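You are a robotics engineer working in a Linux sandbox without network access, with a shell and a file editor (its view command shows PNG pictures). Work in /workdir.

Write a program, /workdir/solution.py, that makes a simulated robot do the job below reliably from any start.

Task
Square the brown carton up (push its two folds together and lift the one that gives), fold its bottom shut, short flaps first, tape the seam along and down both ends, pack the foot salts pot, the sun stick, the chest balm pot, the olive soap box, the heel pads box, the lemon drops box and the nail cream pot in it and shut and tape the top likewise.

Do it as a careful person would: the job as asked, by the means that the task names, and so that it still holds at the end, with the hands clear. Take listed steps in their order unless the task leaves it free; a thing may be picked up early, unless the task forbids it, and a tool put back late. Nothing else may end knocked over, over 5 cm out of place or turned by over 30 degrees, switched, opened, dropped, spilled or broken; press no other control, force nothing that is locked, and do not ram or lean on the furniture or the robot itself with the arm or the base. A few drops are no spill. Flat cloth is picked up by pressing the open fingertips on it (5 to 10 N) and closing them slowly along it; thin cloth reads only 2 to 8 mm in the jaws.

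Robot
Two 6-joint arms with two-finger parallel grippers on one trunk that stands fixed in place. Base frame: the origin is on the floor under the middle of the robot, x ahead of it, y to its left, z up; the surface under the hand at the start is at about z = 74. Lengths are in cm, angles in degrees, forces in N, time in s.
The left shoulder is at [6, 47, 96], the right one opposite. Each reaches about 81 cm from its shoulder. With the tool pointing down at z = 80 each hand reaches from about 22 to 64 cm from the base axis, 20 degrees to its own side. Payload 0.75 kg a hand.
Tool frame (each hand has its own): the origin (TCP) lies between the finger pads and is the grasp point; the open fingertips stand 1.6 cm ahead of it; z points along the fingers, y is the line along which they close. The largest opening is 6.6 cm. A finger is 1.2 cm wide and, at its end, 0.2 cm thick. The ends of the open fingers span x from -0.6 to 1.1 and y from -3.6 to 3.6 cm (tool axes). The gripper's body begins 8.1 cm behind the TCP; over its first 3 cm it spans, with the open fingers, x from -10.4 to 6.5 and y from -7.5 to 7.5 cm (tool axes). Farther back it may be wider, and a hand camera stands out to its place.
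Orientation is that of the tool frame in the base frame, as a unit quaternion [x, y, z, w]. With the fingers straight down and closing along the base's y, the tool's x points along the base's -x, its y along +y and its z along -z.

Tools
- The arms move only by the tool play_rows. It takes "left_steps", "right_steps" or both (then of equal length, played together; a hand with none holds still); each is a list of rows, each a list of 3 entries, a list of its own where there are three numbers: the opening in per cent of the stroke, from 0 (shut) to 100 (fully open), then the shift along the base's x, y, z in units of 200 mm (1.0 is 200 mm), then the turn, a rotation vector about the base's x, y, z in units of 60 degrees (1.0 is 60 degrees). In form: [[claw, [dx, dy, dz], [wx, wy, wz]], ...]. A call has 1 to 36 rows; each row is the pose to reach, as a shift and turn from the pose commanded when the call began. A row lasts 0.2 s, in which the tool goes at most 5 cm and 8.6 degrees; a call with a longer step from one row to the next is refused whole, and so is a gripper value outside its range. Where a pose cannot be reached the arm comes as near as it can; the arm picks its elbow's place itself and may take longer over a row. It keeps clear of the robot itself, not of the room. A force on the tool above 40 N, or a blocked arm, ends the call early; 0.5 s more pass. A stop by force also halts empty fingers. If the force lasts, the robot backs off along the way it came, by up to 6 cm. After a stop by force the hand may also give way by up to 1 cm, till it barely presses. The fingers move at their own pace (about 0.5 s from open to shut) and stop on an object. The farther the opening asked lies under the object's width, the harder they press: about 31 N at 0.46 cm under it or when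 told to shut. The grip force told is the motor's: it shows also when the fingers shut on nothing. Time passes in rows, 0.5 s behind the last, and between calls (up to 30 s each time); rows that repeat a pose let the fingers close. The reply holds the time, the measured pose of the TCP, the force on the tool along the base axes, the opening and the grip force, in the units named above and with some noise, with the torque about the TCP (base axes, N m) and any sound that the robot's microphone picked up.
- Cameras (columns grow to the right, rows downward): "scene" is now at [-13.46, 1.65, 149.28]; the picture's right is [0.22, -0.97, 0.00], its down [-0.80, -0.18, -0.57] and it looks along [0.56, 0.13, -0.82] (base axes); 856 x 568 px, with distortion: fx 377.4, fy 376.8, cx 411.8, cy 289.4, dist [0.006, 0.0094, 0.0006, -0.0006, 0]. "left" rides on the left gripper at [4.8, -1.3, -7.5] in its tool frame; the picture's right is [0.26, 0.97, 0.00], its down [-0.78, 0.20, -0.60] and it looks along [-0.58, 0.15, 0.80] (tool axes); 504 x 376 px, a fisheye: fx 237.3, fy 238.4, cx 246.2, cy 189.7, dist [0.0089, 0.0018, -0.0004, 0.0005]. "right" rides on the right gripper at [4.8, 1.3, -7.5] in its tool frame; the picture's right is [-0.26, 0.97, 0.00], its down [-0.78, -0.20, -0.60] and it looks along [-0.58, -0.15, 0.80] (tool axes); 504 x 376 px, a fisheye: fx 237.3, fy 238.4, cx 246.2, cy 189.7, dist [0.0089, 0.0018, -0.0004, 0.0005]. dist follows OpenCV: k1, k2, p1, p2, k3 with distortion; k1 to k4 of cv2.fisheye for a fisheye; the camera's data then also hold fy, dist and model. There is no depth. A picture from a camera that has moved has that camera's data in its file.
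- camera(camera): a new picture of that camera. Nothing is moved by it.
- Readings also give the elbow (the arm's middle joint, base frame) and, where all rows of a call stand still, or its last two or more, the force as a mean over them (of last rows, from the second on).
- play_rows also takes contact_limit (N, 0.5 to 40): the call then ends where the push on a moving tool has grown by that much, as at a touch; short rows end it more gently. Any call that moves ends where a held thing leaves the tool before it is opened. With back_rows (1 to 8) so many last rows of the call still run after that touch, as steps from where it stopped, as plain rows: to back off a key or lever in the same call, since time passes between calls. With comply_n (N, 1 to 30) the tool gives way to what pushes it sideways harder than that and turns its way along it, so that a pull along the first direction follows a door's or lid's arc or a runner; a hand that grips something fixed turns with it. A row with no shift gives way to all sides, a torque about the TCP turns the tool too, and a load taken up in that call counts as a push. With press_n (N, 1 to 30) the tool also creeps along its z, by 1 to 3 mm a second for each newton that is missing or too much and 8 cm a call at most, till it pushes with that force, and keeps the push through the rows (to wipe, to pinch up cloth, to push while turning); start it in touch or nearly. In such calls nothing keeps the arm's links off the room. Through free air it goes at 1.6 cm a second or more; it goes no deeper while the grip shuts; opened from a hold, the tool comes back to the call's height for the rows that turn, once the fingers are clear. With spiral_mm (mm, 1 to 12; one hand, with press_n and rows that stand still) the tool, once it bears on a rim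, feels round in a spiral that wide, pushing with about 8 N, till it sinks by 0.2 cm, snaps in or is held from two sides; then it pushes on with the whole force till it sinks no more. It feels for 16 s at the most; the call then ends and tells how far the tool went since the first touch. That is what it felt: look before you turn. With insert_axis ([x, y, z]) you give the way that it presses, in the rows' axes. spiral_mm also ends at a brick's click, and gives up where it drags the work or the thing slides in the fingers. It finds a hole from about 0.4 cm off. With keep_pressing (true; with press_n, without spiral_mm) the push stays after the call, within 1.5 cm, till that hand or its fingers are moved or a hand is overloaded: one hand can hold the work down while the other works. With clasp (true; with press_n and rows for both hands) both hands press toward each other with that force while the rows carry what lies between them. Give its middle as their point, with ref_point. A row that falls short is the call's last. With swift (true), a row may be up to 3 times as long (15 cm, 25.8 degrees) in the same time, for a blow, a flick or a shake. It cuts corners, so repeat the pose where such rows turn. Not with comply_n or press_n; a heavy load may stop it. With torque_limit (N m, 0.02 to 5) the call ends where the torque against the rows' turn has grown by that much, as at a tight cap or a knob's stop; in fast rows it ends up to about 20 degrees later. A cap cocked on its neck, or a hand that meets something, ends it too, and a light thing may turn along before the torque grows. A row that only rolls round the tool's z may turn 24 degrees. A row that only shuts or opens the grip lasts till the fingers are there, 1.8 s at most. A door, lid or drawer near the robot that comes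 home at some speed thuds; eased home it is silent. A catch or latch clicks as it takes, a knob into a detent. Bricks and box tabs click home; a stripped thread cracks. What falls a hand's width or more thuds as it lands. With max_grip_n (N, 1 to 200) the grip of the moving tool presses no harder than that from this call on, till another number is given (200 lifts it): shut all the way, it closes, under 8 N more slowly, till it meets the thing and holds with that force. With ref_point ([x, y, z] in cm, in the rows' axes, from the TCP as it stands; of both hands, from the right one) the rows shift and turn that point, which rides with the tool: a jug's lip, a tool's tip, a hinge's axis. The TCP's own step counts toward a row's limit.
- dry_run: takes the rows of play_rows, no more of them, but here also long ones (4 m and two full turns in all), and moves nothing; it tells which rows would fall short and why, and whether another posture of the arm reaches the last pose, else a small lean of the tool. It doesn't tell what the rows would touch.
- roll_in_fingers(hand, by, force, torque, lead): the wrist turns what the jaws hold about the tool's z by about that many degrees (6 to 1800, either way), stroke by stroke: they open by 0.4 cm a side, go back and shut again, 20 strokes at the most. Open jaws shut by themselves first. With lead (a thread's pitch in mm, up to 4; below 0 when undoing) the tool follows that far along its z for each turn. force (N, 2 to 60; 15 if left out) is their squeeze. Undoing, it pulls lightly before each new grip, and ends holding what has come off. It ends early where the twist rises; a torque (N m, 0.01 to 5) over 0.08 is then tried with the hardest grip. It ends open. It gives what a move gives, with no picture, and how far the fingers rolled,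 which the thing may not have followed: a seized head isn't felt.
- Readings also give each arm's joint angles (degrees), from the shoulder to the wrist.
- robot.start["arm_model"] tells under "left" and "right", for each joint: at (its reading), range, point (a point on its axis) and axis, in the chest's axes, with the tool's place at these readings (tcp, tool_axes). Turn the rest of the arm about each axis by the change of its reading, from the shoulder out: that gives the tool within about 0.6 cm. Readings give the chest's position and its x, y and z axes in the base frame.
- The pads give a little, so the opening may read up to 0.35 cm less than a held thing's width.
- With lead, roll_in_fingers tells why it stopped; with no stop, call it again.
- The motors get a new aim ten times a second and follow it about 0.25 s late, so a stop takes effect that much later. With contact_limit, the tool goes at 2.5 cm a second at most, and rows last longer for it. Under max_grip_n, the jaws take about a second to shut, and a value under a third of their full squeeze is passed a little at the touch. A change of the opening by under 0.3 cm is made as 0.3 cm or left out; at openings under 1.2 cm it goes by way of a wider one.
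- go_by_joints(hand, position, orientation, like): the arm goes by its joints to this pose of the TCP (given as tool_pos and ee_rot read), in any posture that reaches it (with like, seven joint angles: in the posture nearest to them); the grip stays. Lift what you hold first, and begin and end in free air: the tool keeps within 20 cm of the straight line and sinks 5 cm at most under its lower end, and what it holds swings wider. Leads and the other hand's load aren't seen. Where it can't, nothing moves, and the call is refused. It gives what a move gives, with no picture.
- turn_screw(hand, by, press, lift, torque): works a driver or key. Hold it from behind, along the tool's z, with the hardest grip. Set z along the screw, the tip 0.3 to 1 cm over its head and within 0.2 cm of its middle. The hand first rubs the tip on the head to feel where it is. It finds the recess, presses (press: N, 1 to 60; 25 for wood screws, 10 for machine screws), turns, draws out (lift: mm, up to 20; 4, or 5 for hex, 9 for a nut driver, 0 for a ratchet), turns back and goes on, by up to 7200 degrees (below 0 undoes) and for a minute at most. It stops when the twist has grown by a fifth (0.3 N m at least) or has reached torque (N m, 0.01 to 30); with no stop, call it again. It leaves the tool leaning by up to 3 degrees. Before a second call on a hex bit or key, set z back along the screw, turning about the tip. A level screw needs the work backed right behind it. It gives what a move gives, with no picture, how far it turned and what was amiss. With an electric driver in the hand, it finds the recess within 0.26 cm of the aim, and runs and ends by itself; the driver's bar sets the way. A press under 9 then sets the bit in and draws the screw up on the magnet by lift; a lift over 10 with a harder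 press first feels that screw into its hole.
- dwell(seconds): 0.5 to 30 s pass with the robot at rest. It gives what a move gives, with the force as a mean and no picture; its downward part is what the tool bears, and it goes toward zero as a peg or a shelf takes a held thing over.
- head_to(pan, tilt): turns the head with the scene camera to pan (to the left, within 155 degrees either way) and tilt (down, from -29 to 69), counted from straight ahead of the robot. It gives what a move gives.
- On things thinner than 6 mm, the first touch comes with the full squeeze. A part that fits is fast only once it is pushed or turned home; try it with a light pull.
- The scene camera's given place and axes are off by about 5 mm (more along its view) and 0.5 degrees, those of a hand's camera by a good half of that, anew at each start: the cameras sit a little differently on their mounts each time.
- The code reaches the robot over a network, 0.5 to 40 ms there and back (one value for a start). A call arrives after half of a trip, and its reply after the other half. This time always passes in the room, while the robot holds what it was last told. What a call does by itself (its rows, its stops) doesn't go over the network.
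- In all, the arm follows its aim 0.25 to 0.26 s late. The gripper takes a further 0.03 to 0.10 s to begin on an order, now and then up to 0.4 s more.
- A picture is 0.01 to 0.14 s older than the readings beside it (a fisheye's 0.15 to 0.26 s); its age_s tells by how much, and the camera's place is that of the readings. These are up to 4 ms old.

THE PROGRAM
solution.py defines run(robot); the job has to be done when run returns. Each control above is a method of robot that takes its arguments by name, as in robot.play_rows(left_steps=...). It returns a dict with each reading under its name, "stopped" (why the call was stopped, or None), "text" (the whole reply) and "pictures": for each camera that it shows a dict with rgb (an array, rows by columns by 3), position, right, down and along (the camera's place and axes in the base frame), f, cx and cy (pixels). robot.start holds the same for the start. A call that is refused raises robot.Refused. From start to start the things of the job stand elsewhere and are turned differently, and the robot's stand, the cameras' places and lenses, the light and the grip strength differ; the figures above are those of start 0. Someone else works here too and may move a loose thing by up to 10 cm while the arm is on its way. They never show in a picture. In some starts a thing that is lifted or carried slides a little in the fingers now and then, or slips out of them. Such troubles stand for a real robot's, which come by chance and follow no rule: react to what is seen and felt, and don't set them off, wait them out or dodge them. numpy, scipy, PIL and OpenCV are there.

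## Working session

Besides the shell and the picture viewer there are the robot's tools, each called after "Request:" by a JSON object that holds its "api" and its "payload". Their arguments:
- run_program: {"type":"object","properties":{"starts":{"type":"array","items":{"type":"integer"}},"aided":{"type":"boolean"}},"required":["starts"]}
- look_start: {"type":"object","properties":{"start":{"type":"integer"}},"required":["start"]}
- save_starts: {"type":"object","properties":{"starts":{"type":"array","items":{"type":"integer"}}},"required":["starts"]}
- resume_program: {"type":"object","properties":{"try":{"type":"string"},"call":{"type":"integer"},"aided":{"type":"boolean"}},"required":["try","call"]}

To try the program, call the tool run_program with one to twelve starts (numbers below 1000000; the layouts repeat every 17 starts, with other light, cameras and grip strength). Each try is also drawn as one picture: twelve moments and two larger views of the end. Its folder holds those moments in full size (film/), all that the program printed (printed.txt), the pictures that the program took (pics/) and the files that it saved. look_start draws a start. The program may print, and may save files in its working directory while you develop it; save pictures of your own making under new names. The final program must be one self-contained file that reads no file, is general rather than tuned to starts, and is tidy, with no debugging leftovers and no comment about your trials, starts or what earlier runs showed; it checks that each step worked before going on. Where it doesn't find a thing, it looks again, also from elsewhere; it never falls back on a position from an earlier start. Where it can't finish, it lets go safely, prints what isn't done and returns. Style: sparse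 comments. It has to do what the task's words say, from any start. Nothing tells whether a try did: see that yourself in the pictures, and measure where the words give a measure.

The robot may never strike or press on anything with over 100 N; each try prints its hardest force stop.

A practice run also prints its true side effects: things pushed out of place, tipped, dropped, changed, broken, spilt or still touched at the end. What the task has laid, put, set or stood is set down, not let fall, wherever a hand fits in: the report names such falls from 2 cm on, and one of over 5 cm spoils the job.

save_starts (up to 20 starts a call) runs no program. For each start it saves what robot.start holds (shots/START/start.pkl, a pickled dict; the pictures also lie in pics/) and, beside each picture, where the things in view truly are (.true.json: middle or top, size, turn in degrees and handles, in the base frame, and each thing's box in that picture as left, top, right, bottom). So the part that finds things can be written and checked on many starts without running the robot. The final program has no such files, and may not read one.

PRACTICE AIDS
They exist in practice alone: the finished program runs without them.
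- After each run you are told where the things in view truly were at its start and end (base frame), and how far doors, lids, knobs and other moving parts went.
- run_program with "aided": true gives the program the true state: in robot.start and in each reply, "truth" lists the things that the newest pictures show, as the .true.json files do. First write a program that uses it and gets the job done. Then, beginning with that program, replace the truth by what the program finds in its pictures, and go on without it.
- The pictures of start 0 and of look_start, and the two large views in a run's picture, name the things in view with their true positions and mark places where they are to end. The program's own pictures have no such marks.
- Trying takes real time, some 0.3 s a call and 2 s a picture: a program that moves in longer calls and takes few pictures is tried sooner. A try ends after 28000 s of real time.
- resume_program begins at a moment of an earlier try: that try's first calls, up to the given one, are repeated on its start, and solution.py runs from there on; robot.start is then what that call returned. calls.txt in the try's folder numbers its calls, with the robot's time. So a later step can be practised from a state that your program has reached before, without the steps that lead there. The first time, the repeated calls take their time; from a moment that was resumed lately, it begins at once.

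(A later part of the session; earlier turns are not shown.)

```bash
cd /workdir && cat src/e_calib.py src/f_items.py
```

```text
# ---------------------------------------------------------------- finding the bench, and the arms' own errors

SURVEY = [(15, 22, 93, 60, 78, 4), (13, 28, 89, 57, 81, 86), (40, -13, 150, 125, 25, 55), (71, 40, 54, -17, 92, 57),
          (80, 20, 88, -37, 78, 14), (80, 38, 63, -50, 88, -130), (28, 21, 82, 20, 79, -100)]
ARM_ERRORS = vec(1, 1, 1, 2, 2, 6, .3, .3, .3, .3, .3, .3)
HEAD_ERRORS = np.full(6, .6)


def placed(pieces, x, y, yaw, z=0):
    return pieces._replace(points=pieces.points @ rz(yaw).T + (x, y, z))


def joined(*parts):
    return Edges(*map(np.concatenate, zip(*parts)))


BOARD_EDGES = edges([line for s in (1, -1) for line in (((17 * s, -47, BOARD), (17 * s, 47, BOARD), STEP, 30),
                                                        ((-17, 47 * s, BOARD), (17, 47 * s, BOARD), STEP, 11))])
FLAT_EDGES = edges([line for s in (1, -1) for line in (
    ((5.8 * s, 3.58, 76.05), (12.3 * s, 3.58, 76.05), LINE, 2),
    ((4.68 * s, 4, 76.25), (4.68 * s, 18, 75.6), LINE, 4), ((5.09 * s, 3, 76.25), (5.09 * s, -18, 76.07), LINE, 6),
    ((12.4 * s, 4, 76.25), (12.4 * s, 18, 75.6), EITHER, 4), ((12.75 * s, 3, 76.25), (12.75 * s, -18, 76.07), EITHER, 6))]
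    + [((-12.4, 18.52, 75.6), (12.4, 18.52, 75.6), EITHER, 8), ((-12.7, -18.4, 76.07), (12.7, -18.4, 76.07), EITHER, 8)])


def best_search(model, guesses, spread, reach=24):
    return max((search(model, guess, spread, reach) for guess in guesses), key=lambda found: found[1].sum())


def find_bench(view):
    """The places (x, y, yaw) of the board and of the flat carton on it."""
    def in_sight(pieces):
        return [sketch(view, pieces, pieces.points[:, 1, 0] > 23.5)]

    both = joined(BOARD_EDGES, FLAT_EDGES)
    guesses = [(x, y, 0) for x in (35, 39, 43) for y in (-7, -2, 3)]
    near = best_search(lambda x: in_sight(placed(both, *x)), guesses, (3, 3, 3))[0]
    board, score = search(lambda x: in_sight(placed(BOARD_EDGES, *x)), near, (1, 1, 1), 10)
    if score.mean() < .2:
        raise Failed('the packing board is not to be seen')
    return board, find_flat(view, board)


def find_flat(view, near):
    guesses = [near + (x, y, 0) for x in (0, -6, 6) for y in (0, -6, 6)]
    flat, score = best_search(lambda x: [sketch(view, placed(FLAT_EDGES, *x))], guesses, (3, 3, 4))
    if score.mean() < .12:
        raise Failed('the flat carton is not to be seen')
    return flat


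def find_sheet(view):
    """The instruction sheet, which leans back behind the board."""
    axes, half = ry(29.4), vec(.2, 21, 15)
    middle = 15 * axes[:, 2] + 74.3 * Z
    a, b, c, d = (middle + axes @ (half * (0, i, k)) for i, k in ((-1, -1), (1, -1), (1, 1), (-1, 1)))
    outline = edges([(a, b, STEP, 12), (b, c, STEP, 9), (c, d, STEP, 12), (d, a, STEP, 9)])
    guesses = [(x, y, 0) for x in (60, 66, 72) for y in range(-20, 21, 8)]
    (x, y, yaw), score = best_search(lambda x: [sketch(view, placed(outline, *x))], guesses, (4, 4, 8), 30)
    if score.mean() < .2:
        raise Failed('the instruction sheet is not to be seen')
    return Block(rz(yaw) @ middle + (x, y, 0), rz(yaw) @ axes, half)


def ring(x, y, z, radius, count, kind):
    a = (np.arange(count)[:, None] + (0, .5, 1)) * 360 / count
    return Edges(np.stack([x + radius * cos(a), y + radius * sin(a), z + 0 * a], -1), np.full(count, kind))


GUN_EDGES = joined(ring(3.75, .95, 80.3, 5.4, 14, STEP), ring(3.75, .95, 80.3, 3.67, 12, EITHER), edges([
    ((-15.3, -3, 79.3), (-2.7, -3, 79.3), STEP, 6), ((-15.3, -.7, 79.3), (-2.7, -.7, 79.3), STEP, 6),
    ((-15.3, -3, 79.3), (-15.3, -.7, 79.3), STEP, 1), ((-2.7, -3, 79.3), (-2.7, -.7, 79.3), STEP, 1)]))
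GUN_PARTS = {'gun handle': ((-15.6, -3.5, 75.5), (-2, -.3, 79.6)), 'gun roll': ((-1.8, -4.6, 75), (9.3, 6.5, 80.5)),
             'gun head': ((8, -6.6, 75), (15.8, 2, 80.6))}


def find_gun(views, near, spread=(3, 3, 5), offsets=(0, -6, 6)):
    guesses = [near + (x, y, 0) for x in offsets for y in offsets]
    gun, score = best_search(lambda x: [sketch(view, placed(GUN_EDGES, *x)) for view in views], guesses, spread)
    return gun if score.mean() > .2 else None


def gun_blocks(gun):
    blocks = {name: between_corners(*corners) for name, corners in GUN_PARTS.items()}
    return {name: Block(rz(gun[2]) @ b.centre + (*gun[:2], 0), rz(gun[2]), b.half) for name, b in blocks.items()}


def arm_errors(arm, shots, bench):
    """First guess of an arm's joint offsets and camera mount, from where each of its views was truly taken."""
    eyes = []
    for view, joints in shots:
        roll = forward(arm.side, joints)[1][:, 2]
        error, score = best_search(lambda x: [sketch(view, bench, eye=view.nudged(x))],
                                   [np.r_[0, 0, 0, roll * a] for a in (0, -8, 8)], (1, 1, 1, 3, 3, 3), 30)
        if score.sum() > 22:
            eyes.append((view, joints, view.nudged(error)))
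    if len(eyes) < 4:
        raise Failed(f'the {arm.side} camera does not make out the bench')

    def misfit(x):
        pairs = [(arm.eye(view, joints, x), seen) for view, joints, seen in eyes]
        return np.concatenate([x / ARM_ERRORS] + [np.r_[(a[0] - b[0]) / .2, turn_of(a[1] @ b[1].T) / .4] for a, b in pairs])

    return least_squares(misfit, np.zeros(12), loss='soft_l1').x


def fit_errors(body, scene, shots, board, flat):
    """Sets the errors of both arms and of the scene camera so that all views agree; returns the board's place."""
    def bench(x):
        return joined(placed(BOARD_EDGES, *x[:3]), placed(FLAT_EDGES, *x[3:6]))

    def model(x):
        pieces = bench(x)
        return [sketch(scene, pieces, eye=scene.nudged(x[6:12]))] + [
            sketch(view, pieces, eye=arm.eye(view, joints, errors))
            for arm, errors in ((body.left, x[12:24]), (body.right, x[24:])) for view, joints in shots[arm.side]]

    guess = np.r_[board, flat, np.zeros(30)]
    spread = np.r_[np.full(6, 2), HEAD_ERRORS, ARM_ERRORS, ARM_ERRORS]
    x = np.concatenate([guess[:12]] + [arm_errors(arm, shots[arm.side], bench(guess)) for arm in (body.left, body.right)])
    x, score = refine(model, x, guess, spread, 6)
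    body.head = x[6:12]
    for arm, errors in ((body.left, x[12:24]), (body.right, x[24:])):
        arm.offset, arm.mount = errors[:6], errors[6:]
        arm.aim = arm.pose_at(arm.q)
    return x[:3], x[3:6]


# ---------------------------------------------------------------- finding the goods

HUES = {'blue': [(-.65, -.75), (-.9, -.95), (-1.15, -1.1)], 'purple': [(-.03, -.7), (.1, -.9), (.28, -1.2)],
        'pink': [(.38, -.4), (.6, -.55), (.42, -.66)], 'green': [(-.36, .33), (-.55, .3)],
        'yellow': [(.05, .75), (-.05, 1.05), (.15, 1.1)], 'orange': [(.65, .65), (.5, .5), (.7, .85)],
        'red': [(.65, -.15), (1, -.05), (1.4, .1)], 'white': [(-.2, -.3)],
        'grey': [(-.39, -.45)], 'wood': [(0, 0), (.1, .03), (-.1, -.08), (.25, .18)]}
GAUDY = {'blue', 'purple', 'pink', 'green', 'yellow'}


def hue_maps(view, wood):
    """How far each pixel has each hue; wood is the board's own tone for this camera."""
    tone = view.tone - wood
    like = {name: np.max([np.exp(-((tone[..., 1] - a) ** 2 + (tone[..., 2] - b) ** 2) / .035) for a, b in hues], 0)
            for name, hues in HUES.items()}
    bright = np.clip((tone[..., 0] - .25) / .15, 0, 1)
    like['white'], like['grey'] = like['white'] + like['grey'] * bright, like['grey'] * (1 - bright)
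    total = sum(like.values()) + 1e-3
    return {name: (share / total).astype(np.float32) for name, share in like.items()}


def wood_tone(views, board):
    spots = np.array([(x, y, BOARD) for x in range(-12, 17, 2) for y in range(-44, 45, 2) if abs(y) > 19])
    spots = spots @ rz(board[2]).T + (*board[:2], 0)
    return np.median(np.vstack([sample(view.tone, view.project(spots))[sample(view.clear, view.project(spots)) > 0]
                                for view in views]), 0)


def sample(image, pixels, outside=0):
    flat = pixels.reshape(-1, 2).astype(np.float32)
    grid = np.resize(flat, (len(flat) // 1000 + 1, 1000, 2))
    values = cv2.remap(image, grid, None, cv2.INTER_LINEAR, borderValue=(outside,) * 3)
    return values.reshape(-1, *image.shape[2:])[:len(flat)].reshape(*pixels.shape[:-1], *image.shape[2:])


class Item:
    """A pot or a box. It is painted in bands, each (up to this share of its height, its hues)."""

    def __init__(self, name, size, mark, *bands):
        self.name, self.mark, self.round = name, mark, len(size) == 2
        self.size = vec(size[0], *size[-2:])
        self.centre = self.axes = None
        self.views = []
        angles = np.arange(12) * 30
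        ring = np.column_stack([cos(angles), sin(angles)]) if self.round else vec((1, 1), (-1, 1), (-1, -1), (1, -1))
        n = len(ring)
        self.corners = np.vstack([np.column_stack([ring, np.full(n, z)]) for z in (-1, 1)]) * self.size / 2
        one, following = np.eye(2 * n), np.roll(np.arange(n), -1)
        low, high = one[:n], one[n:]
        across, ups = ((.5,), (.08, .25, .42, .58, .75, .92)) if self.round else ((.12, .5, .88), (.08, .3, .5, .7, .92))
        spots = [((1 - u) * ((1 - t) * low[i] + t * low[k]) + u * ((1 - t) * high[i] + t * high[k]), i, u)
                 for i, k in enumerate(following) for t in across for u in ups]
        spots += [(r * cap[i] + (1 - r) * cap.mean(0), n + u, u) for u, cap in enumerate((low, high))
                  for i in range(0, n, n // 4) for r in (.3, .8)]
        self.spots, self.spot_face, heights = map(np.array, zip(*spots))
        self.spot_band = np.searchsorted([band[0] for band in bands], heights)
        self.hues = [band[1:] for band in bands]
        rims = [(i, k, i, n) for i, k in enumerate(following)] + [(n + i, n + k, i, n + 1) for i, k in enumerate(following)]
        self.rims = np.array(rims + [(k, n + k, i, k) for i, k in enumerate(following)])
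        sides = np.cross(self.corners[following] - self.corners[:n], Z) * self.size[2]
        cap = self.size[0] * self.size[1] * (.75 if self.round else 1)
        self.faces = np.vstack([sides, -cap * Z, cap * Z])
        self.face_middles = np.vstack([(self.corners[:n] + self.corners[n + following]) / 2, np.outer((-.5, .5), self.size * Z)])

    @property
    def tilt(self):
        return math.degrees(math.acos(min(1, abs(self.axes[2, 2]))))

    def block(self):
        return Block(self.centre, self.axes, self.size / 2 * ((.9, .9, 1) if self.round else 1))

    def likeness(self, view, centres, axes, outline=True):
        """How well each of these poses explains a view: about 1 for the colour, and as much for the outline."""
        pixels = view.project(centres[:, None] + self.corners @ axes.transpose(0, 2, 1))
        eye = np.einsum('hi,hij->hj', view.p - centres, axes)
        distance = np.linalg.norm(eye, axis=1)
        facing = ((eye[:, None] - self.face_middles) * self.faces).sum(2) / distance[:, None]
        area = facing.clip(0)[:, self.spot_face] / np.bincount(self.spot_face)[self.spot_face]
        at, painted = self.spots @ pixels, np.zeros(area.shape)
        for i, hues in enumerate(self.hues):
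            painted[:, self.spot_band == i] = sample(view.hue(hues), at[:, self.spot_band == i], UNSEEN)
        nearness = distance.mean() / distance
        score = ((2 * painted - .9) * area).sum(1) * nearness ** 2 / (self.size[0] * self.size[2])
        if not outline:
            return score
        a, b = pixels[:, self.rims[:, 0]], pixels[:, self.rims[:, 1]]
        length = np.linalg.norm(b - a, axis=2) + 1e-6
        nx, ny = np.moveaxis((b - a)[..., ::-1] * (1, -1) / length[..., None], -1, 0)[..., None]
        length = length * (facing[:, self.rims[:, 2]] * facing[:, self.rims[:, 3]] < 0)
        along = a[:, :, None] + (b - a)[:, :, None] * vec(.12, .38, .62, .88)[:, None]
        xx, xy, yy = np.moveaxis(sample(view.slopes, along), -1, 0)
        edge = np.sqrt((xx * nx * nx + 2 * xy * nx * ny + yy * ny * ny).clip(0))
        usual = 2 * (self.size[0] + self.size[2]) * view.focal[0] / distance.mean()
        return score + ((2 * edge / (edge + .07) - .5).mean(2) * length).sum(1) / usual

    def shows_in(self, view):
        return self.likeness(view, self.centre[None], self.axes[None])[0] > .5

    def posed(self, x, floor):
        """Poses from rows of (x, y, spin, tilt about x, tilt about y, lift), and how far either end is off the floor."""
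        axes = (Rotation.from_rotvec(np.radians(x[:, 3:6] * (1, 1, 0))) * Rotation.from_euler('z', x[:, 2:3], True)).as_matrix()
        corners = self.corners @ axes.transpose(0, 2, 1) + x[:, None, :3] * (1, 1, 0)
        ends = (floor(corners) - corners[..., 2]).reshape(len(x), 2, -1).max(2)
        return np.column_stack([x[:, :2], ends.max(1) + x[:, 5]]), axes, np.ptp(ends, axis=1)

    def best_pose(self, views, floor, crowd, spread, rounds):
        rng = np.random.default_rng(0)
        for i in range(rounds):
            centres, axes, unborne = self.posed(crowd, floor)
            score = sum(self.likeness(view, centres, axes) for view in views) / len(views) - .2 * crowd[:, 5] ** 2
            if spread[3]:
                score -= .05 * unborne.clip(0, 3) + .05
            order = np.argsort(-score)[:16]
            best, top = crowd[order], score[order[0]]
            crowd = np.vstack([best, best[(16 * rng.random(150) ** 1.5).astype(int)] + rng.normal(0, spread * .75 ** i, (150, 6))])
        return top, best[0]

    def fit(self, views, floor, near, within=2.5):
        """Takes the pose round a place that suits the views best, standing or toppled, and returns how well it does."""
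        rng = np.random.default_rng(1)
        spin = 0 if self.round else 1
        crowd = np.column_stack([near[:2] + rng.uniform(-within, within, (1400, 2)), spin * rng.uniform(0, 180, 1400),
                                 np.zeros((1400, 3))])
        crowd[::2, 3] = 180
        standing = self.best_pose(views, floor, crowd[:600], vec(.6, .6, 15 * spin, 0, 0, 0), 9)
        heading, tilt = rng.uniform(0, 360, 1400), np.minimum(rng.uniform(15, 130, 1400), 90)
        crowd[:, 3:5] = np.column_stack([-sin(heading), cos(heading)]) * tilt[:, None]
        crowd[:, 2] = spin * (heading + 90 * rng.integers(0, 2, 1400))
        toppled = self.best_pose(views, floor, crowd, vec(.6, .6, 10 * spin, 10, 10, .15), 13)
        score, x = toppled if toppled[0] > standing[0] and np.hypot(*toppled[1][3:5]) > 12 else standing
        self.centre, self.axes = (part[0] for part in self.posed(x[None], floor)[:2])
        return score

    def track(self, view, floor):
        """Corrects the pose a little by a view from close by; says whether the item is still there."""
        rng = np.random.default_rng(0)
        spread = vec(.5, .5, .15, 0, 0, 0 if self.round else 5) if self.tilt < 1 else vec(.5, .5, .3, 3, 3, 3)
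        views = self.views[-1:] * (self.tilt > 1) + [view]
        crowd = np.vstack([np.zeros(6), rng.normal(0, spread, (400, 6))])
        for i in range(8):
            centres, axes = self.centre + crowd[:, :3], Rotation.from_rotvec(np.radians(crowd[:, 3:])).as_matrix() @ self.axes
            scores = [self.likeness(each, centres, axes) for each in views]
            order = np.argsort(((crowd / (spread + 1e-9)) ** 2).sum(1) * .01 - sum(scores))[:16]
            best = crowd[order]
            crowd = np.vstack([best, best[(16 * rng.random(150) ** 1.5).astype(int)] + rng.normal(0, spread * .6 * .7 ** i, (150, 6))])
        self.centre, self.axes = centres[order[0]], axes[order[0]]
        return scores[-1][order[0]] > .55 and np.linalg.norm(best[0, :3]) < 1.6

    def likely_places(self, view, floor, count=3):
        spots = np.array([(x, y, 77.5) for x in np.arange(20, 78, 1.5) for y in np.arange(-66, 66, 1.5)])
        marked = sample(cv2.blur(view.shares[self.mark] * view.clear, (21, 21)), view.project(spots))
        spots, marked = spots[marked > .005], marked[marked > .005]
        places = []
        if len(spots):
            rests = ((0, 0, 0, 0), (90, 0, 0, 0), (90, 0, 70, 0), (0, 90, 0, 0), (0, -90, 0, 0), (90, 0, -90, 0))
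            poses = [self.posed(np.column_stack([spots[:, :2], np.tile(rest, (len(spots), 1))]), floor) for rest in rests]
            scores = np.max([self.likeness(view, *pose[:2], outline=False) for pose in poses], 0) + 6 * marked.clip(0, .08)
            for spot in spots[np.argsort(-scores)]:
                if len(places) < count and all(np.linalg.norm(spot - place) > 5 for place in places):
                    places.append(spot)
        return places

    def balls(self):
        """The item as balls, in its own frame."""
        width, thickness, height = self.size
        return np.array([(x, 0, z, thickness / 2) for x in {(thickness - width) / 2, (width - thickness) / 2}
                         for z in np.linspace(thickness - height, height - thickness, 3).clip(-9, 9) / 2])

    def holds(self):
        """Ways to hold it, by their pitch from its top; each has its worth, and the tool's poses in the item's frame."""
        reach = self.size[2] / 2
        for pitch, depth, past in itertools.product(range(-180, 180, 15), {1.2, 2, min(3, reach)}, (1, .3)):
            if past < 1 and not 25 < abs(pitch) < 155:
                continue
            for end in (1, -1) if 70 < abs(pitch) < 110 else (np.sign(cos(pitch)),):
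                turns = [rz(spin) @ ry(pitch) @ DOWN for spin in range(0, 360, 15 if self.round else 90)]
                yield pitch, min(depth, 2.2) / 2 + past - abs(wrap(pitch, 180)) / 90, [
                    tip_at(end * (reach - depth) * Z + past * R[:, 2], R, min(STROKE, self.width(R) + 3)) for R in turns]

    def width(self, R):
        return self.size[0] if self.round else np.abs(R[:, 1]) @ self.size


def goods():
    return [Item('foot salts pot', (4.6, 7.5), 'purple', (1, 'purple')),
            Item('sun stick', (3.6, 7.8), 'orange', (.6, 'orange'), (1, 'white')),
            Item('chest balm pot', (5, 4.2), 'blue', (1, 'blue')),
            Item('olive soap box', (5, 3, 7.5), 'green', (1, 'green')),
            Item('heel pads box', (5, 2.8, 7), 'red', (.2, 'red'), (1, 'white', 'red')),
            Item('lemon drops box', (4.5, 3.2, 6), 'yellow', (.35, 'yellow', 'green'), (.95, 'yellow'), (1, 'yellow', 'green')),
            Item('nail cream pot', (4.2, 5), 'pink', (1, 'pink'))]
```

```bash
cd /workdir && cat src/g_bench.py src/h_goods.py src/j_job.py src/dev.py mk2.py e2.py
```

```text
# ---------------------------------------------------------------- the bench and what stands on it

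class Bench:
    """Knows where things are, and looks for them."""

    def __init__(self, robot):
        self.body = Body(robot)
        self.left, self.right = self.body.left, self.body.right
        self.items = goods()
        self.board = self.flat = self.gun = self.carton = None

    def park(self, *arms):
        for arm in arms:
            self.body.travel(arm, Pose(vec(31, 41 * arm.sign, 108), DOWN, STROKE))

    def get_ready(self):
        body = self.body
        body.things = {'bench': between_corners((0, -70, 0), (110, 70, 86)), 'sheet': between_corners((64, -70, 0), (110, 70, 104))}
        body.take(body.robot.head_to(pan=0, tilt=50))
        self.park(self.left, self.right)
        scene = body.look()
        board, flat = find_bench(scene)
        body.furniture = furniture(board[1])
        shots = {side: [] for side in SIDE}
        for arm in (self.left, self.right):
            for q in SURVEY:
                body.travel(arm, arm.pose_at(vec(*q)))
                shots[arm.side].append((body.look(arm), arm.joints))
            self.park(arm)
        self.board, self.flat = fit_errors(body, scene, shots, board, flat)
        for arm in (self.left, self.right):
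            for view, joints in shots[arm.side]:
                view.p, view.R = arm.eye(view, joints)
            body.wood[arm.side] = wood_tone([view for view, _ in shots[arm.side]], self.board)
        scene.p, scene.R = scene.nudged(body.head)
        body.wood['scene'] = wood_tone([scene], self.board)
        body.furniture.insert(0, Block(vec(*self.board[:2], TABLE), rz(self.board[2]), vec(17, 47, BOARD - TABLE)))
        body.things = {'sheet': find_sheet(scene), 'carton': Block(vec(*self.flat[:2], BOARD), rz(self.flat[2]), vec(12.8, 18.6, 1.4))}
        self.note_gun(find_gun([scene], self.board + (2, -39, 0)))

    def note_gun(self, gun):
        if gun is None:
            raise Failed('the tape gun is not to be seen')
        self.gun = gun
        self.body.things.update(gun_blocks(gun))

    def floor(self, points):
        """The height of what bears a thing under each point."""
        sheet = self.body.things['sheet']
        on_board = (np.abs((points[..., :2] - self.board[:2]) @ rz(self.board[2])[:2, :2]) < (17, 47)).all(-1)
        depth, across, _ = np.moveaxis((points - sheet.centre) @ sheet.axes, -1, 0)
        slope = np.where(np.abs(across) < sheet.half[1], points[..., 2] - (depth + sheet.half[0]) / sheet.axes[2, 0], 0)
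        return np.maximum(np.where(on_board, BOARD, TABLE), slope)

    def look(self, arm=None):
        view = self.body.look(arm)
        view.hide(*(block for name, block in self.body.things.items() if name in GUN_PARTS))
        return view

    def peek(self, arm, point, views=(), distance=15):
        """A hand's view of a point, from another side than these views."""
        blocks, options = self.body.obstacles(), []
        for heading, tilt, far in itertools.product(range(-150, 151, 30), (10, 30, 50, 70), (0, 8)):
            R = rz(heading) @ ry(-tilt) @ DOWN
            pose = Pose(point - (distance + far) * R[:, 2], R, STROKE)
            alike = sum(max(0, unit(point - view.p) @ unit(point - pose.p - R @ (4.8, 0, -7.5)) - .6) for view in views)
            options += [(400 * alike + 5 * far + tilt / 3 + np.abs(q - arm.q).max() / 3, q) for q in arm.postures(pose, 8)]
        for _, q in sorted(options, key=lambda option: option[0]):
            if gap(arm.balls(q), blocks) > 3:
                self.body.travel(arm, arm.pose_at(q)._replace(grip=STROKE))
                return self.look(arm)
        raise Failed(f'the {arm.side} hand gets no view of {point.round()}')

    def arm_for(self, point):
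        return self.left if point[1] > 0 else self.right

    def note(self, item):
        self.body.things[item.name] = item.block()

    def places_of(self, item, view):
        """Where a view may show an item, the likeliest first."""
        found = [(item.fit([view], self.floor, place), item.centre, item.axes) for place in item.likely_places(view, self.floor)]
        found.sort(key=lambda entry: -entry[0])
        return [entry for i, entry in enumerate(found)
                if entry[0] > .5 and all(np.linalg.norm(entry[1] - earlier[1]) > 3 for earlier in found[:i])]

    def take_stock(self):
        scene = self.look()
        for item in sorted(self.items, key=lambda item: item.mark not in GAUDY):
            for _, item.centre, item.axes in self.places_of(item, scene)[:1]:
                item.views = [scene]
                self.note(item)

    def outlooks(self):
        """Views of the whole bench: the head's, then the hands'."""
        self.park(self.left, self.right)
        yield self.look()
        for arm in (self.left, self.right):
            for x, y in ((58, 14), (55, 34), (36, 36), (30, 10)):
                yield self.peek(arm, vec(x, self.board[1] + y * arm.sign, 77), distance=22)
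            self.park(arm)

    def inspect(self, item, view):
        """Takes a close look where a view has shown an item; says whether it is there."""
        place, views = item.centre, [view]
        arm = self.arm_for(place)
        self.note(item)
        self.park(self.body.other(arm))
        for _ in range(2):
            views.append(self.peek(arm, place, views))
            score = item.fit(views, self.floor, place)
            if item.tilt < 1 and score > 1:
                break
        self.note(item)
        there = score > .7 and item.shows_in(views[-1])
        item.views = views if there else []
        return there

    def find(self, item):
        if item.views and self.inspect(item, item.views[0]):
            return
        for view in self.outlooks():
            for _, item.centre, item.axes in self.places_of(item, view):
                if self.inspect(item, view):
                    return
        self.body.things.pop(item.name, None)
        raise Failed(f'the {item.name} is not to be found')


# ---------------------------------------------------------------- moving the goods

Move = namedtuple('Move', 'worth arm hold put rise')
GENTLE, FIRM = {'max_grip_n': 12}, {'max_grip_n': 200}


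def held_at(item, hold):
    return hold._replace(p=item.centre + item.axes @ hold.p, R=item.axes @ hold.R)


def pick_way(pick):
    z = pick.R[:, 2]
    return [shifted(pick, -8 * z), pick, shifted(pick, 5 * unit(2 * Z - z))]


class Porter(Bench):
    def leeway(self, arm, way, blocks, least=.2):
        """The room that the arm has along a way, in cm; its joints' room counts too."""
        for q in sorted(arm.postures(way[1], 3), key=room, reverse=True):
            if gap(padded(arm.balls(q, way[1].grip)), blocks) < least:
                break
            (before, a), (after, b) = arm.follow(q, way[:1]), arm.follow(q, way[2:])
            if min(a, b) > 3:
                return min(a / 6, b / 6, gap(padded(np.vstack([arm.balls(p, way[1].grip) for p in before + after])), blocks))
        return -1

    def picks(self, item, arm, wanted=lambda pitch: True):
        """The best way to take an item at each pitch and depth, with its worth."""
        blocks, found = self.body.obstacles(item.name), []
        for pitch, worth, holds in item.holds():
            options = []
            for hold in holds if wanted(pitch) else ():
                pick = held_at(item, hold)
                if pick.R[2, 2] < -.05 and abs(pick.R[2, 1]) < .6:
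                    leeway = self.leeway(arm, pick_way(pick), blocks)
                    if leeway > .2:
                        options.append((worth + min(leeway, 1.5) + min(hold.grip - item.width(hold.R), 2.5) / 2 - 2 * abs(pick.R[2, 1])
                                        - np.abs(arm.posture(pick, arm.q) - arm.q).max() / 600, pitch, hold))
            found += sorted(options, key=lambda option: -option[0])[:1]
        return sorted(found, key=lambda option: -option[0])

    def put_at(self, item, hold, R, place, floor):
        """The tool's pose that sets an item down there, with the tool turned so."""
        axes = R @ hold.R.T
        centre = vec(*place, floor + np.abs(axes[2]) @ item.size / 2)
        return Pose(centre + axes @ hold.p, R, min(STROKE, item.width(hold.R) + 1.8))

    def is_stored(self, item):
        x, y, _ = item.centre
        return item.tilt < 1 and abs(y - self.board[1]) > 39 and math.hypot(x - 6, abs(y) - 47) < 52

    def free_places(self, item, arm, xs, ys, radius):
        others = [block for name, block in self.body.things.items() if name != item.name]
        places = [rz(self.board[2])[:2, :2] @ (x, y * arm.sign) + self.board[:2] for y in ys for x in xs]
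        return [place for place in places if 25 < place[0] < 54 and gap(vec((*place, 77, radius)), others) > 0]

    def plan_storing(self, item):
        """Stands the item on either end if it can; else lays it down where it is easy to take anew."""
        moves = []
        for arm in (self.left, self.right):
            if item.centre[1] * arm.sign < -12:
                continue
            blocks = self.body.obstacles(item.name)
            store = self.free_places(item, arm, range(13, -17, -2), (42, 51.5), 5)
            spare = self.free_places(item, arm, (6, 9, 3, 12, 0), (26, 29, 32, 23, 36, 40, 52), 5)
            for worth, pitch, hold in self.picks(item, arm):
                for quarter, cost, places in ((0, 0, store), (180, .3, store), (90, 4, spare), (-90, 4, spare)):
                    lean = wrap(pitch - quarter)
                    cost += .5 * (arm is self.right)
                    if abs(lean) > 75 or any(move.worth > worth - cost for move in moves):
                        continue
                    for place, heading in itertools.product(places, (0, 180, 90, -90, 45, -45, 135, -135)):
                        put = self.put_at(item, hold, rz(heading) @ ry(lean) @ DOWN, place, self.floor(vec(*place, 0)))
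                        if self.leeway(arm, [shifted(put, 7 * Z), put], blocks, .5) > .5:
                            moves.append(Move(worth - cost, arm, hold, put, 7))
                            break
        return max(moves, key=lambda move: move.worth, default=None)

    def carrying(self, arm):
        return len(arm.holds) > 0 and arm.opening > arm.span - .7

    def take(self, item, move):
        body, arm, hold = self.body, move.arm, move.hold
        planned = held_at(item, hold)
        body.travel(arm, pick_way(planned)[0], pick_way(planned)[1:])
        body.settle(arm)
        view = self.look(arm)
        if not item.track(view, self.floor):
            raise Failed(f'the {item.name} is not where it was')
        above, pick, lifted = pick_way(held_at(item, hold))
        if not (body.move(arm, [between(above, pick, .4), pick], speed=1.5, hold=1, options=GENTLE) and
                body.move(arm, pick._replace(grip=0))):
            raise Failed(f'the hand met something at the {item.name}')
        if abs(arm.opening - item.width(hold.R)) > .8:
            raise Failed(f'the hand missed the {item.name}')
        del body.things[item.name]
        arm.span, arm.holds = arm.opening, carried(item.balls(), Pose(-hold.p @ hold.R, hold.R.T))
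        body.move(arm, lifted._replace(grip=0), speed=2)

    def set_down(self, item, move):
        body, arm, put = self.body, move.arm, move.put
        above, near, down = (shifted(put, up * Z)._replace(grip=0) for up in (move.rise, 1.2, -.1))
        for again in (True, True, False):
            try:
                if not self.carrying(arm):
                    raise Failed(f'the {item.name} slipped')
                body.travel(arm, above, [down])
                body.settle(arm)
                if not body.move(arm, near, speed=2):
                    raise Failed(f'the {item.name} was stopped on its way down')
                break
            except Failed:
                if not again or not self.carrying(arm):
                    raise
        body.move(arm, down, speed=.5, hold=1)
        body.move(arm, arm.aim._replace(grip=put.grip))
        arm.empty()
        item.axes = put.R @ move.hold.R.T
        item.centre, item.views = put.p - item.axes @ move.hold.p, []
        self.note(item)
        body.move(arm, [shifted(put, 2 * Z), shifted(put, move.rise * Z)], speed=2)

    def let_go(self, arm):
        """Backs off after a mishap. What is still held is lowered till it stands."""
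        body = self.body
        if self.carrying(arm):
            drop = min(gap(carried(arm.holds, arm.pose), body.furniture[:2]), 30)
            body.move(arm, shifted(arm.pose, -drop * Z), speed=.5, options={'contact_limit': 8})
        body.move(arm, arm.aim._replace(grip=STROKE, push=None))
        arm.empty()
        for back in pick_way(arm.aim)[::-2]:
            if arm.follow(arm.q, [back])[1] > 0 and body.move(arm, back, speed=2):
                break

    def store(self, item):
        for _ in range(5):
            move = None
            try:
                self.find(item)
                if self.is_stored(item):
                    return True
                move = self.plan_storing(item)
                if move is None:
                    return False
                self.park(self.body.other(move.arm))
                self.take(item, move)
                self.set_down(item, move)
                if self.is_stored(item):
                    return True
            except Failed as trouble:
                print(f'Once more: {trouble}.')
                item.views = []
                if move:
                    self.let_go(move.arm)
        return False

    def clear_bench(self):
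        """Stands all the goods out of the carton's way."""
        self.take_stock()
        left = sorted(self.items, key=lambda item: -item.centre[0] if item.views else 0)
        for check in (True, False, False):
            left = [item for item in left if not self.store(item)]
            self.park(self.left, self.right)
            if check:
                scene = self.look()
                left += [item for item in self.items if item not in left and not item.shows_in(scene)]
        if left:
            raise Failed(f'the {left[0].name} could not be cleared out of the way')


# ---------------------------------------------------------------- the job

class Job(Porter):
    pass
import pickle, base64, zlib
np.set_printoptions(precision=2, suppress=True, linewidth=160)
def fm(v, n=1): return '(' + ','.join(f'{x:.{n}f}' for x in v) + ')'
class Spy:
    """dev wrapper: keeps the newest truth, logs everything"""
    def __init__(s, robot): s._r = robot; s.start = robot.start; s.Refused = robot.Refused; s.T = {}; s.last = robot.start; s.n = CALL0; s.tag = ''; s.note(robot.start)
    def note(s, r):
        if r.get('truth'): s.T = {t['name'].replace('brown carton ', ''): t for t in r['truth']}
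        if 'time_s' in r: s.last = r
    def __getattr__(s, k):
        f = getattr(s._r, k)
        def g(**a):
            r = f(**a); s.n += 1; s.note(r)
            if r.get('stopped'): print('STOP', s.n, r['stopped'][:80])
            for key in r:
                if 'reach' in key: print('SHORT', s.n, key[:10], r[key])
            if k == 'camera':
                c = r['pictures'][a['camera']]
                with open('shots.pkl', 'ab') as o: pickle.dump((s.n, s.tag, a['camera'], {**c, 'rgb': cv2.imencode('.png', c['rgb'])[1]}, r.get('truth'), {k: v for k, v in s.last.items() if k not in ('pictures', 'text', 'truth')}), o)
            return r
        return g
def flatten(o,seen):
    if isinstance(o,(Spy,View)): return None
    if isinstance(o,tuple) and hasattr(o,'_fields'): return ('#T',type(o).__name__,[flatten(x,seen) for x in o])
    if type(o).__name__ in globals() and hasattr(o,'__dict__') and not isinstance(o,np.ndarray):
        if id(o) in seen: return ('#R',id(o))
        seen.add(id(o)); return ('#O',type(o).__name__,id(o),{k:flatten(v,seen) for k,v in o.__dict__.items() if not callable(v)})
    if isinstance(o,dict): return {k:flatten(v,seen) for k,v in o.items()}
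    if isinstance(o,(list,tuple)): return type(o)(flatten(x,seen) for x in o)
    return o
def unflatten(o,seen):
    if isinstance(o,tuple) and o and isinstance(o[0],str) and o[0][:1]=='#':
        if o[0]=='#T': return globals()[o[1]](*[unflatten(x,seen) for x in o[2]])
        if o[0]=='#R': return seen[o[1]]
        x=seen[o[2]]=object.__new__(globals()[o[1]]); x.__dict__.update({k:unflatten(v,seen) for k,v in o[3].items()}); return x
    if isinstance(o,dict): return {k:unflatten(v,seen) for k,v in o.items()}
    if isinstance(o,(list,tuple)): return type(o)(unflatten(x,seen) for x in o)
    return o
def save(j,name): pickle.dump((j.body.robot.n,flatten(j,set())),open(f'ck_{name}.pkl','wb'))
def restore(blob,robot):
    j=unflatten(pickle.loads(zlib.decompress(base64.b64decode(blob)))[1],{}); j.body.robot=robot; return j
def flaps(b):
    return ' '.join(f"{''.join(w[0] for w in n.split()[:2])}={t['now']:.0f}" for n, t in sorted(b.robot.T.items()) if 'flap' in n)
def tbox(b, end='bottom'):
    T = b.robot.T; P = {k: vec(*T[f'{k} {end} flap']['pivot']) for k in ('left', 'right', 'front', 'back') if f'{k} {end} flap' in T}
    if 'left' in P and 'right' in P: c = (P['left'] + P['right']) / 2; n = unit((P['left'] - P['right']) * vec(1, 1, 0))
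    else: c = (P['front'] + P['back']) / 2 - .4 * Z; n = unit(np.cross(Z, P['back'] - P['front']))
    return c, n * np.sign(n @ vec(-.5, 1, 0))
def guntrue(b):
    t = b.robot.T['red tape gun']; h = vec(*t['handles'][0]); d = unit(vec(*t['centre']) - h)
    w = unit(np.cross(d, -b.right.R[:, 1])); u = turn(-10.2 * w) @ d; G = np.column_stack([u, np.cross(w, u), w])
    return h + 23.5 * u - 3.3 * G[:, 1], G
import sys,glob,pickle,base64,zlib
# mk2.py [run start checkpoint]: solution.py = src/[a-y]_*.py + dev.py + e2.py
src=''.join(open(f).read() for f in sorted(glob.glob('src/[a-y]_*.py')))
st='STATE=None\nCALL0=0\nFROM=None\n'
if len(sys.argv)>3:
    run=glob.glob(f'runs/{sys.argv[1].zfill(3)}_start{sys.argv[2]}')[0]; raw=open(f'{run}/ck_{sys.argv[3]}.pkl','rb').read(); n=pickle.loads(raw)[0]
    st=f'STATE={base64.b64encode(zlib.compress(raw))!r}\nCALL0={n}\nFROM={sys.argv[3]!r}\n'; print('resume',run[5:],n)
open('solution.py','w').write(src+open('src/dev.py').read()+st+open('e2.py').read())
def terr(j,it):
    t=j.body.robot.T.get(it.name)
    return f"{it.name[:4]} {fm(it.centre)} t{it.tilt:.0f}"+(f" err{fm(it.centre-t['centre'])} t{t['tilt']}" if t else '')
def spy(cls,name,after):
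    f=getattr(cls,name)
    def g(s,*a,**k):
        s.body.robot.tag=name+' '+getattr(a[0],'name','')[:4] if a else name
        r=f(s,*a,**k); print(s.body.robot.n,f"{s.body.robot.last['time_s']:.0f}s",name,after(s,r,*a),*s.body.sounds); s.body.sounds=[]; return r
    setattr(cls,name,g)
spy(Job,'inspect',lambda s,r,it,v:f'{r} {terr(s,it)}')
spy(Job,'take',lambda s,r,it,m:f'{it.name[:4]} {m.arm.side} w{m.worth:.1f} z{fm(m.arm.aim.R[:,2])} o{m.arm.opening}')
spy(Job,'set_down',lambda s,r,it,m:terr(s,it)[:32])
def run(robot):
    robot=Spy(robot); j=Job(robot); b=j.body; j.get_ready(); save(j,'ready')
    j.clear_bench(); save(j,'clear'); print(*[terr(j,it) for it in j.items],sep='\n')
```

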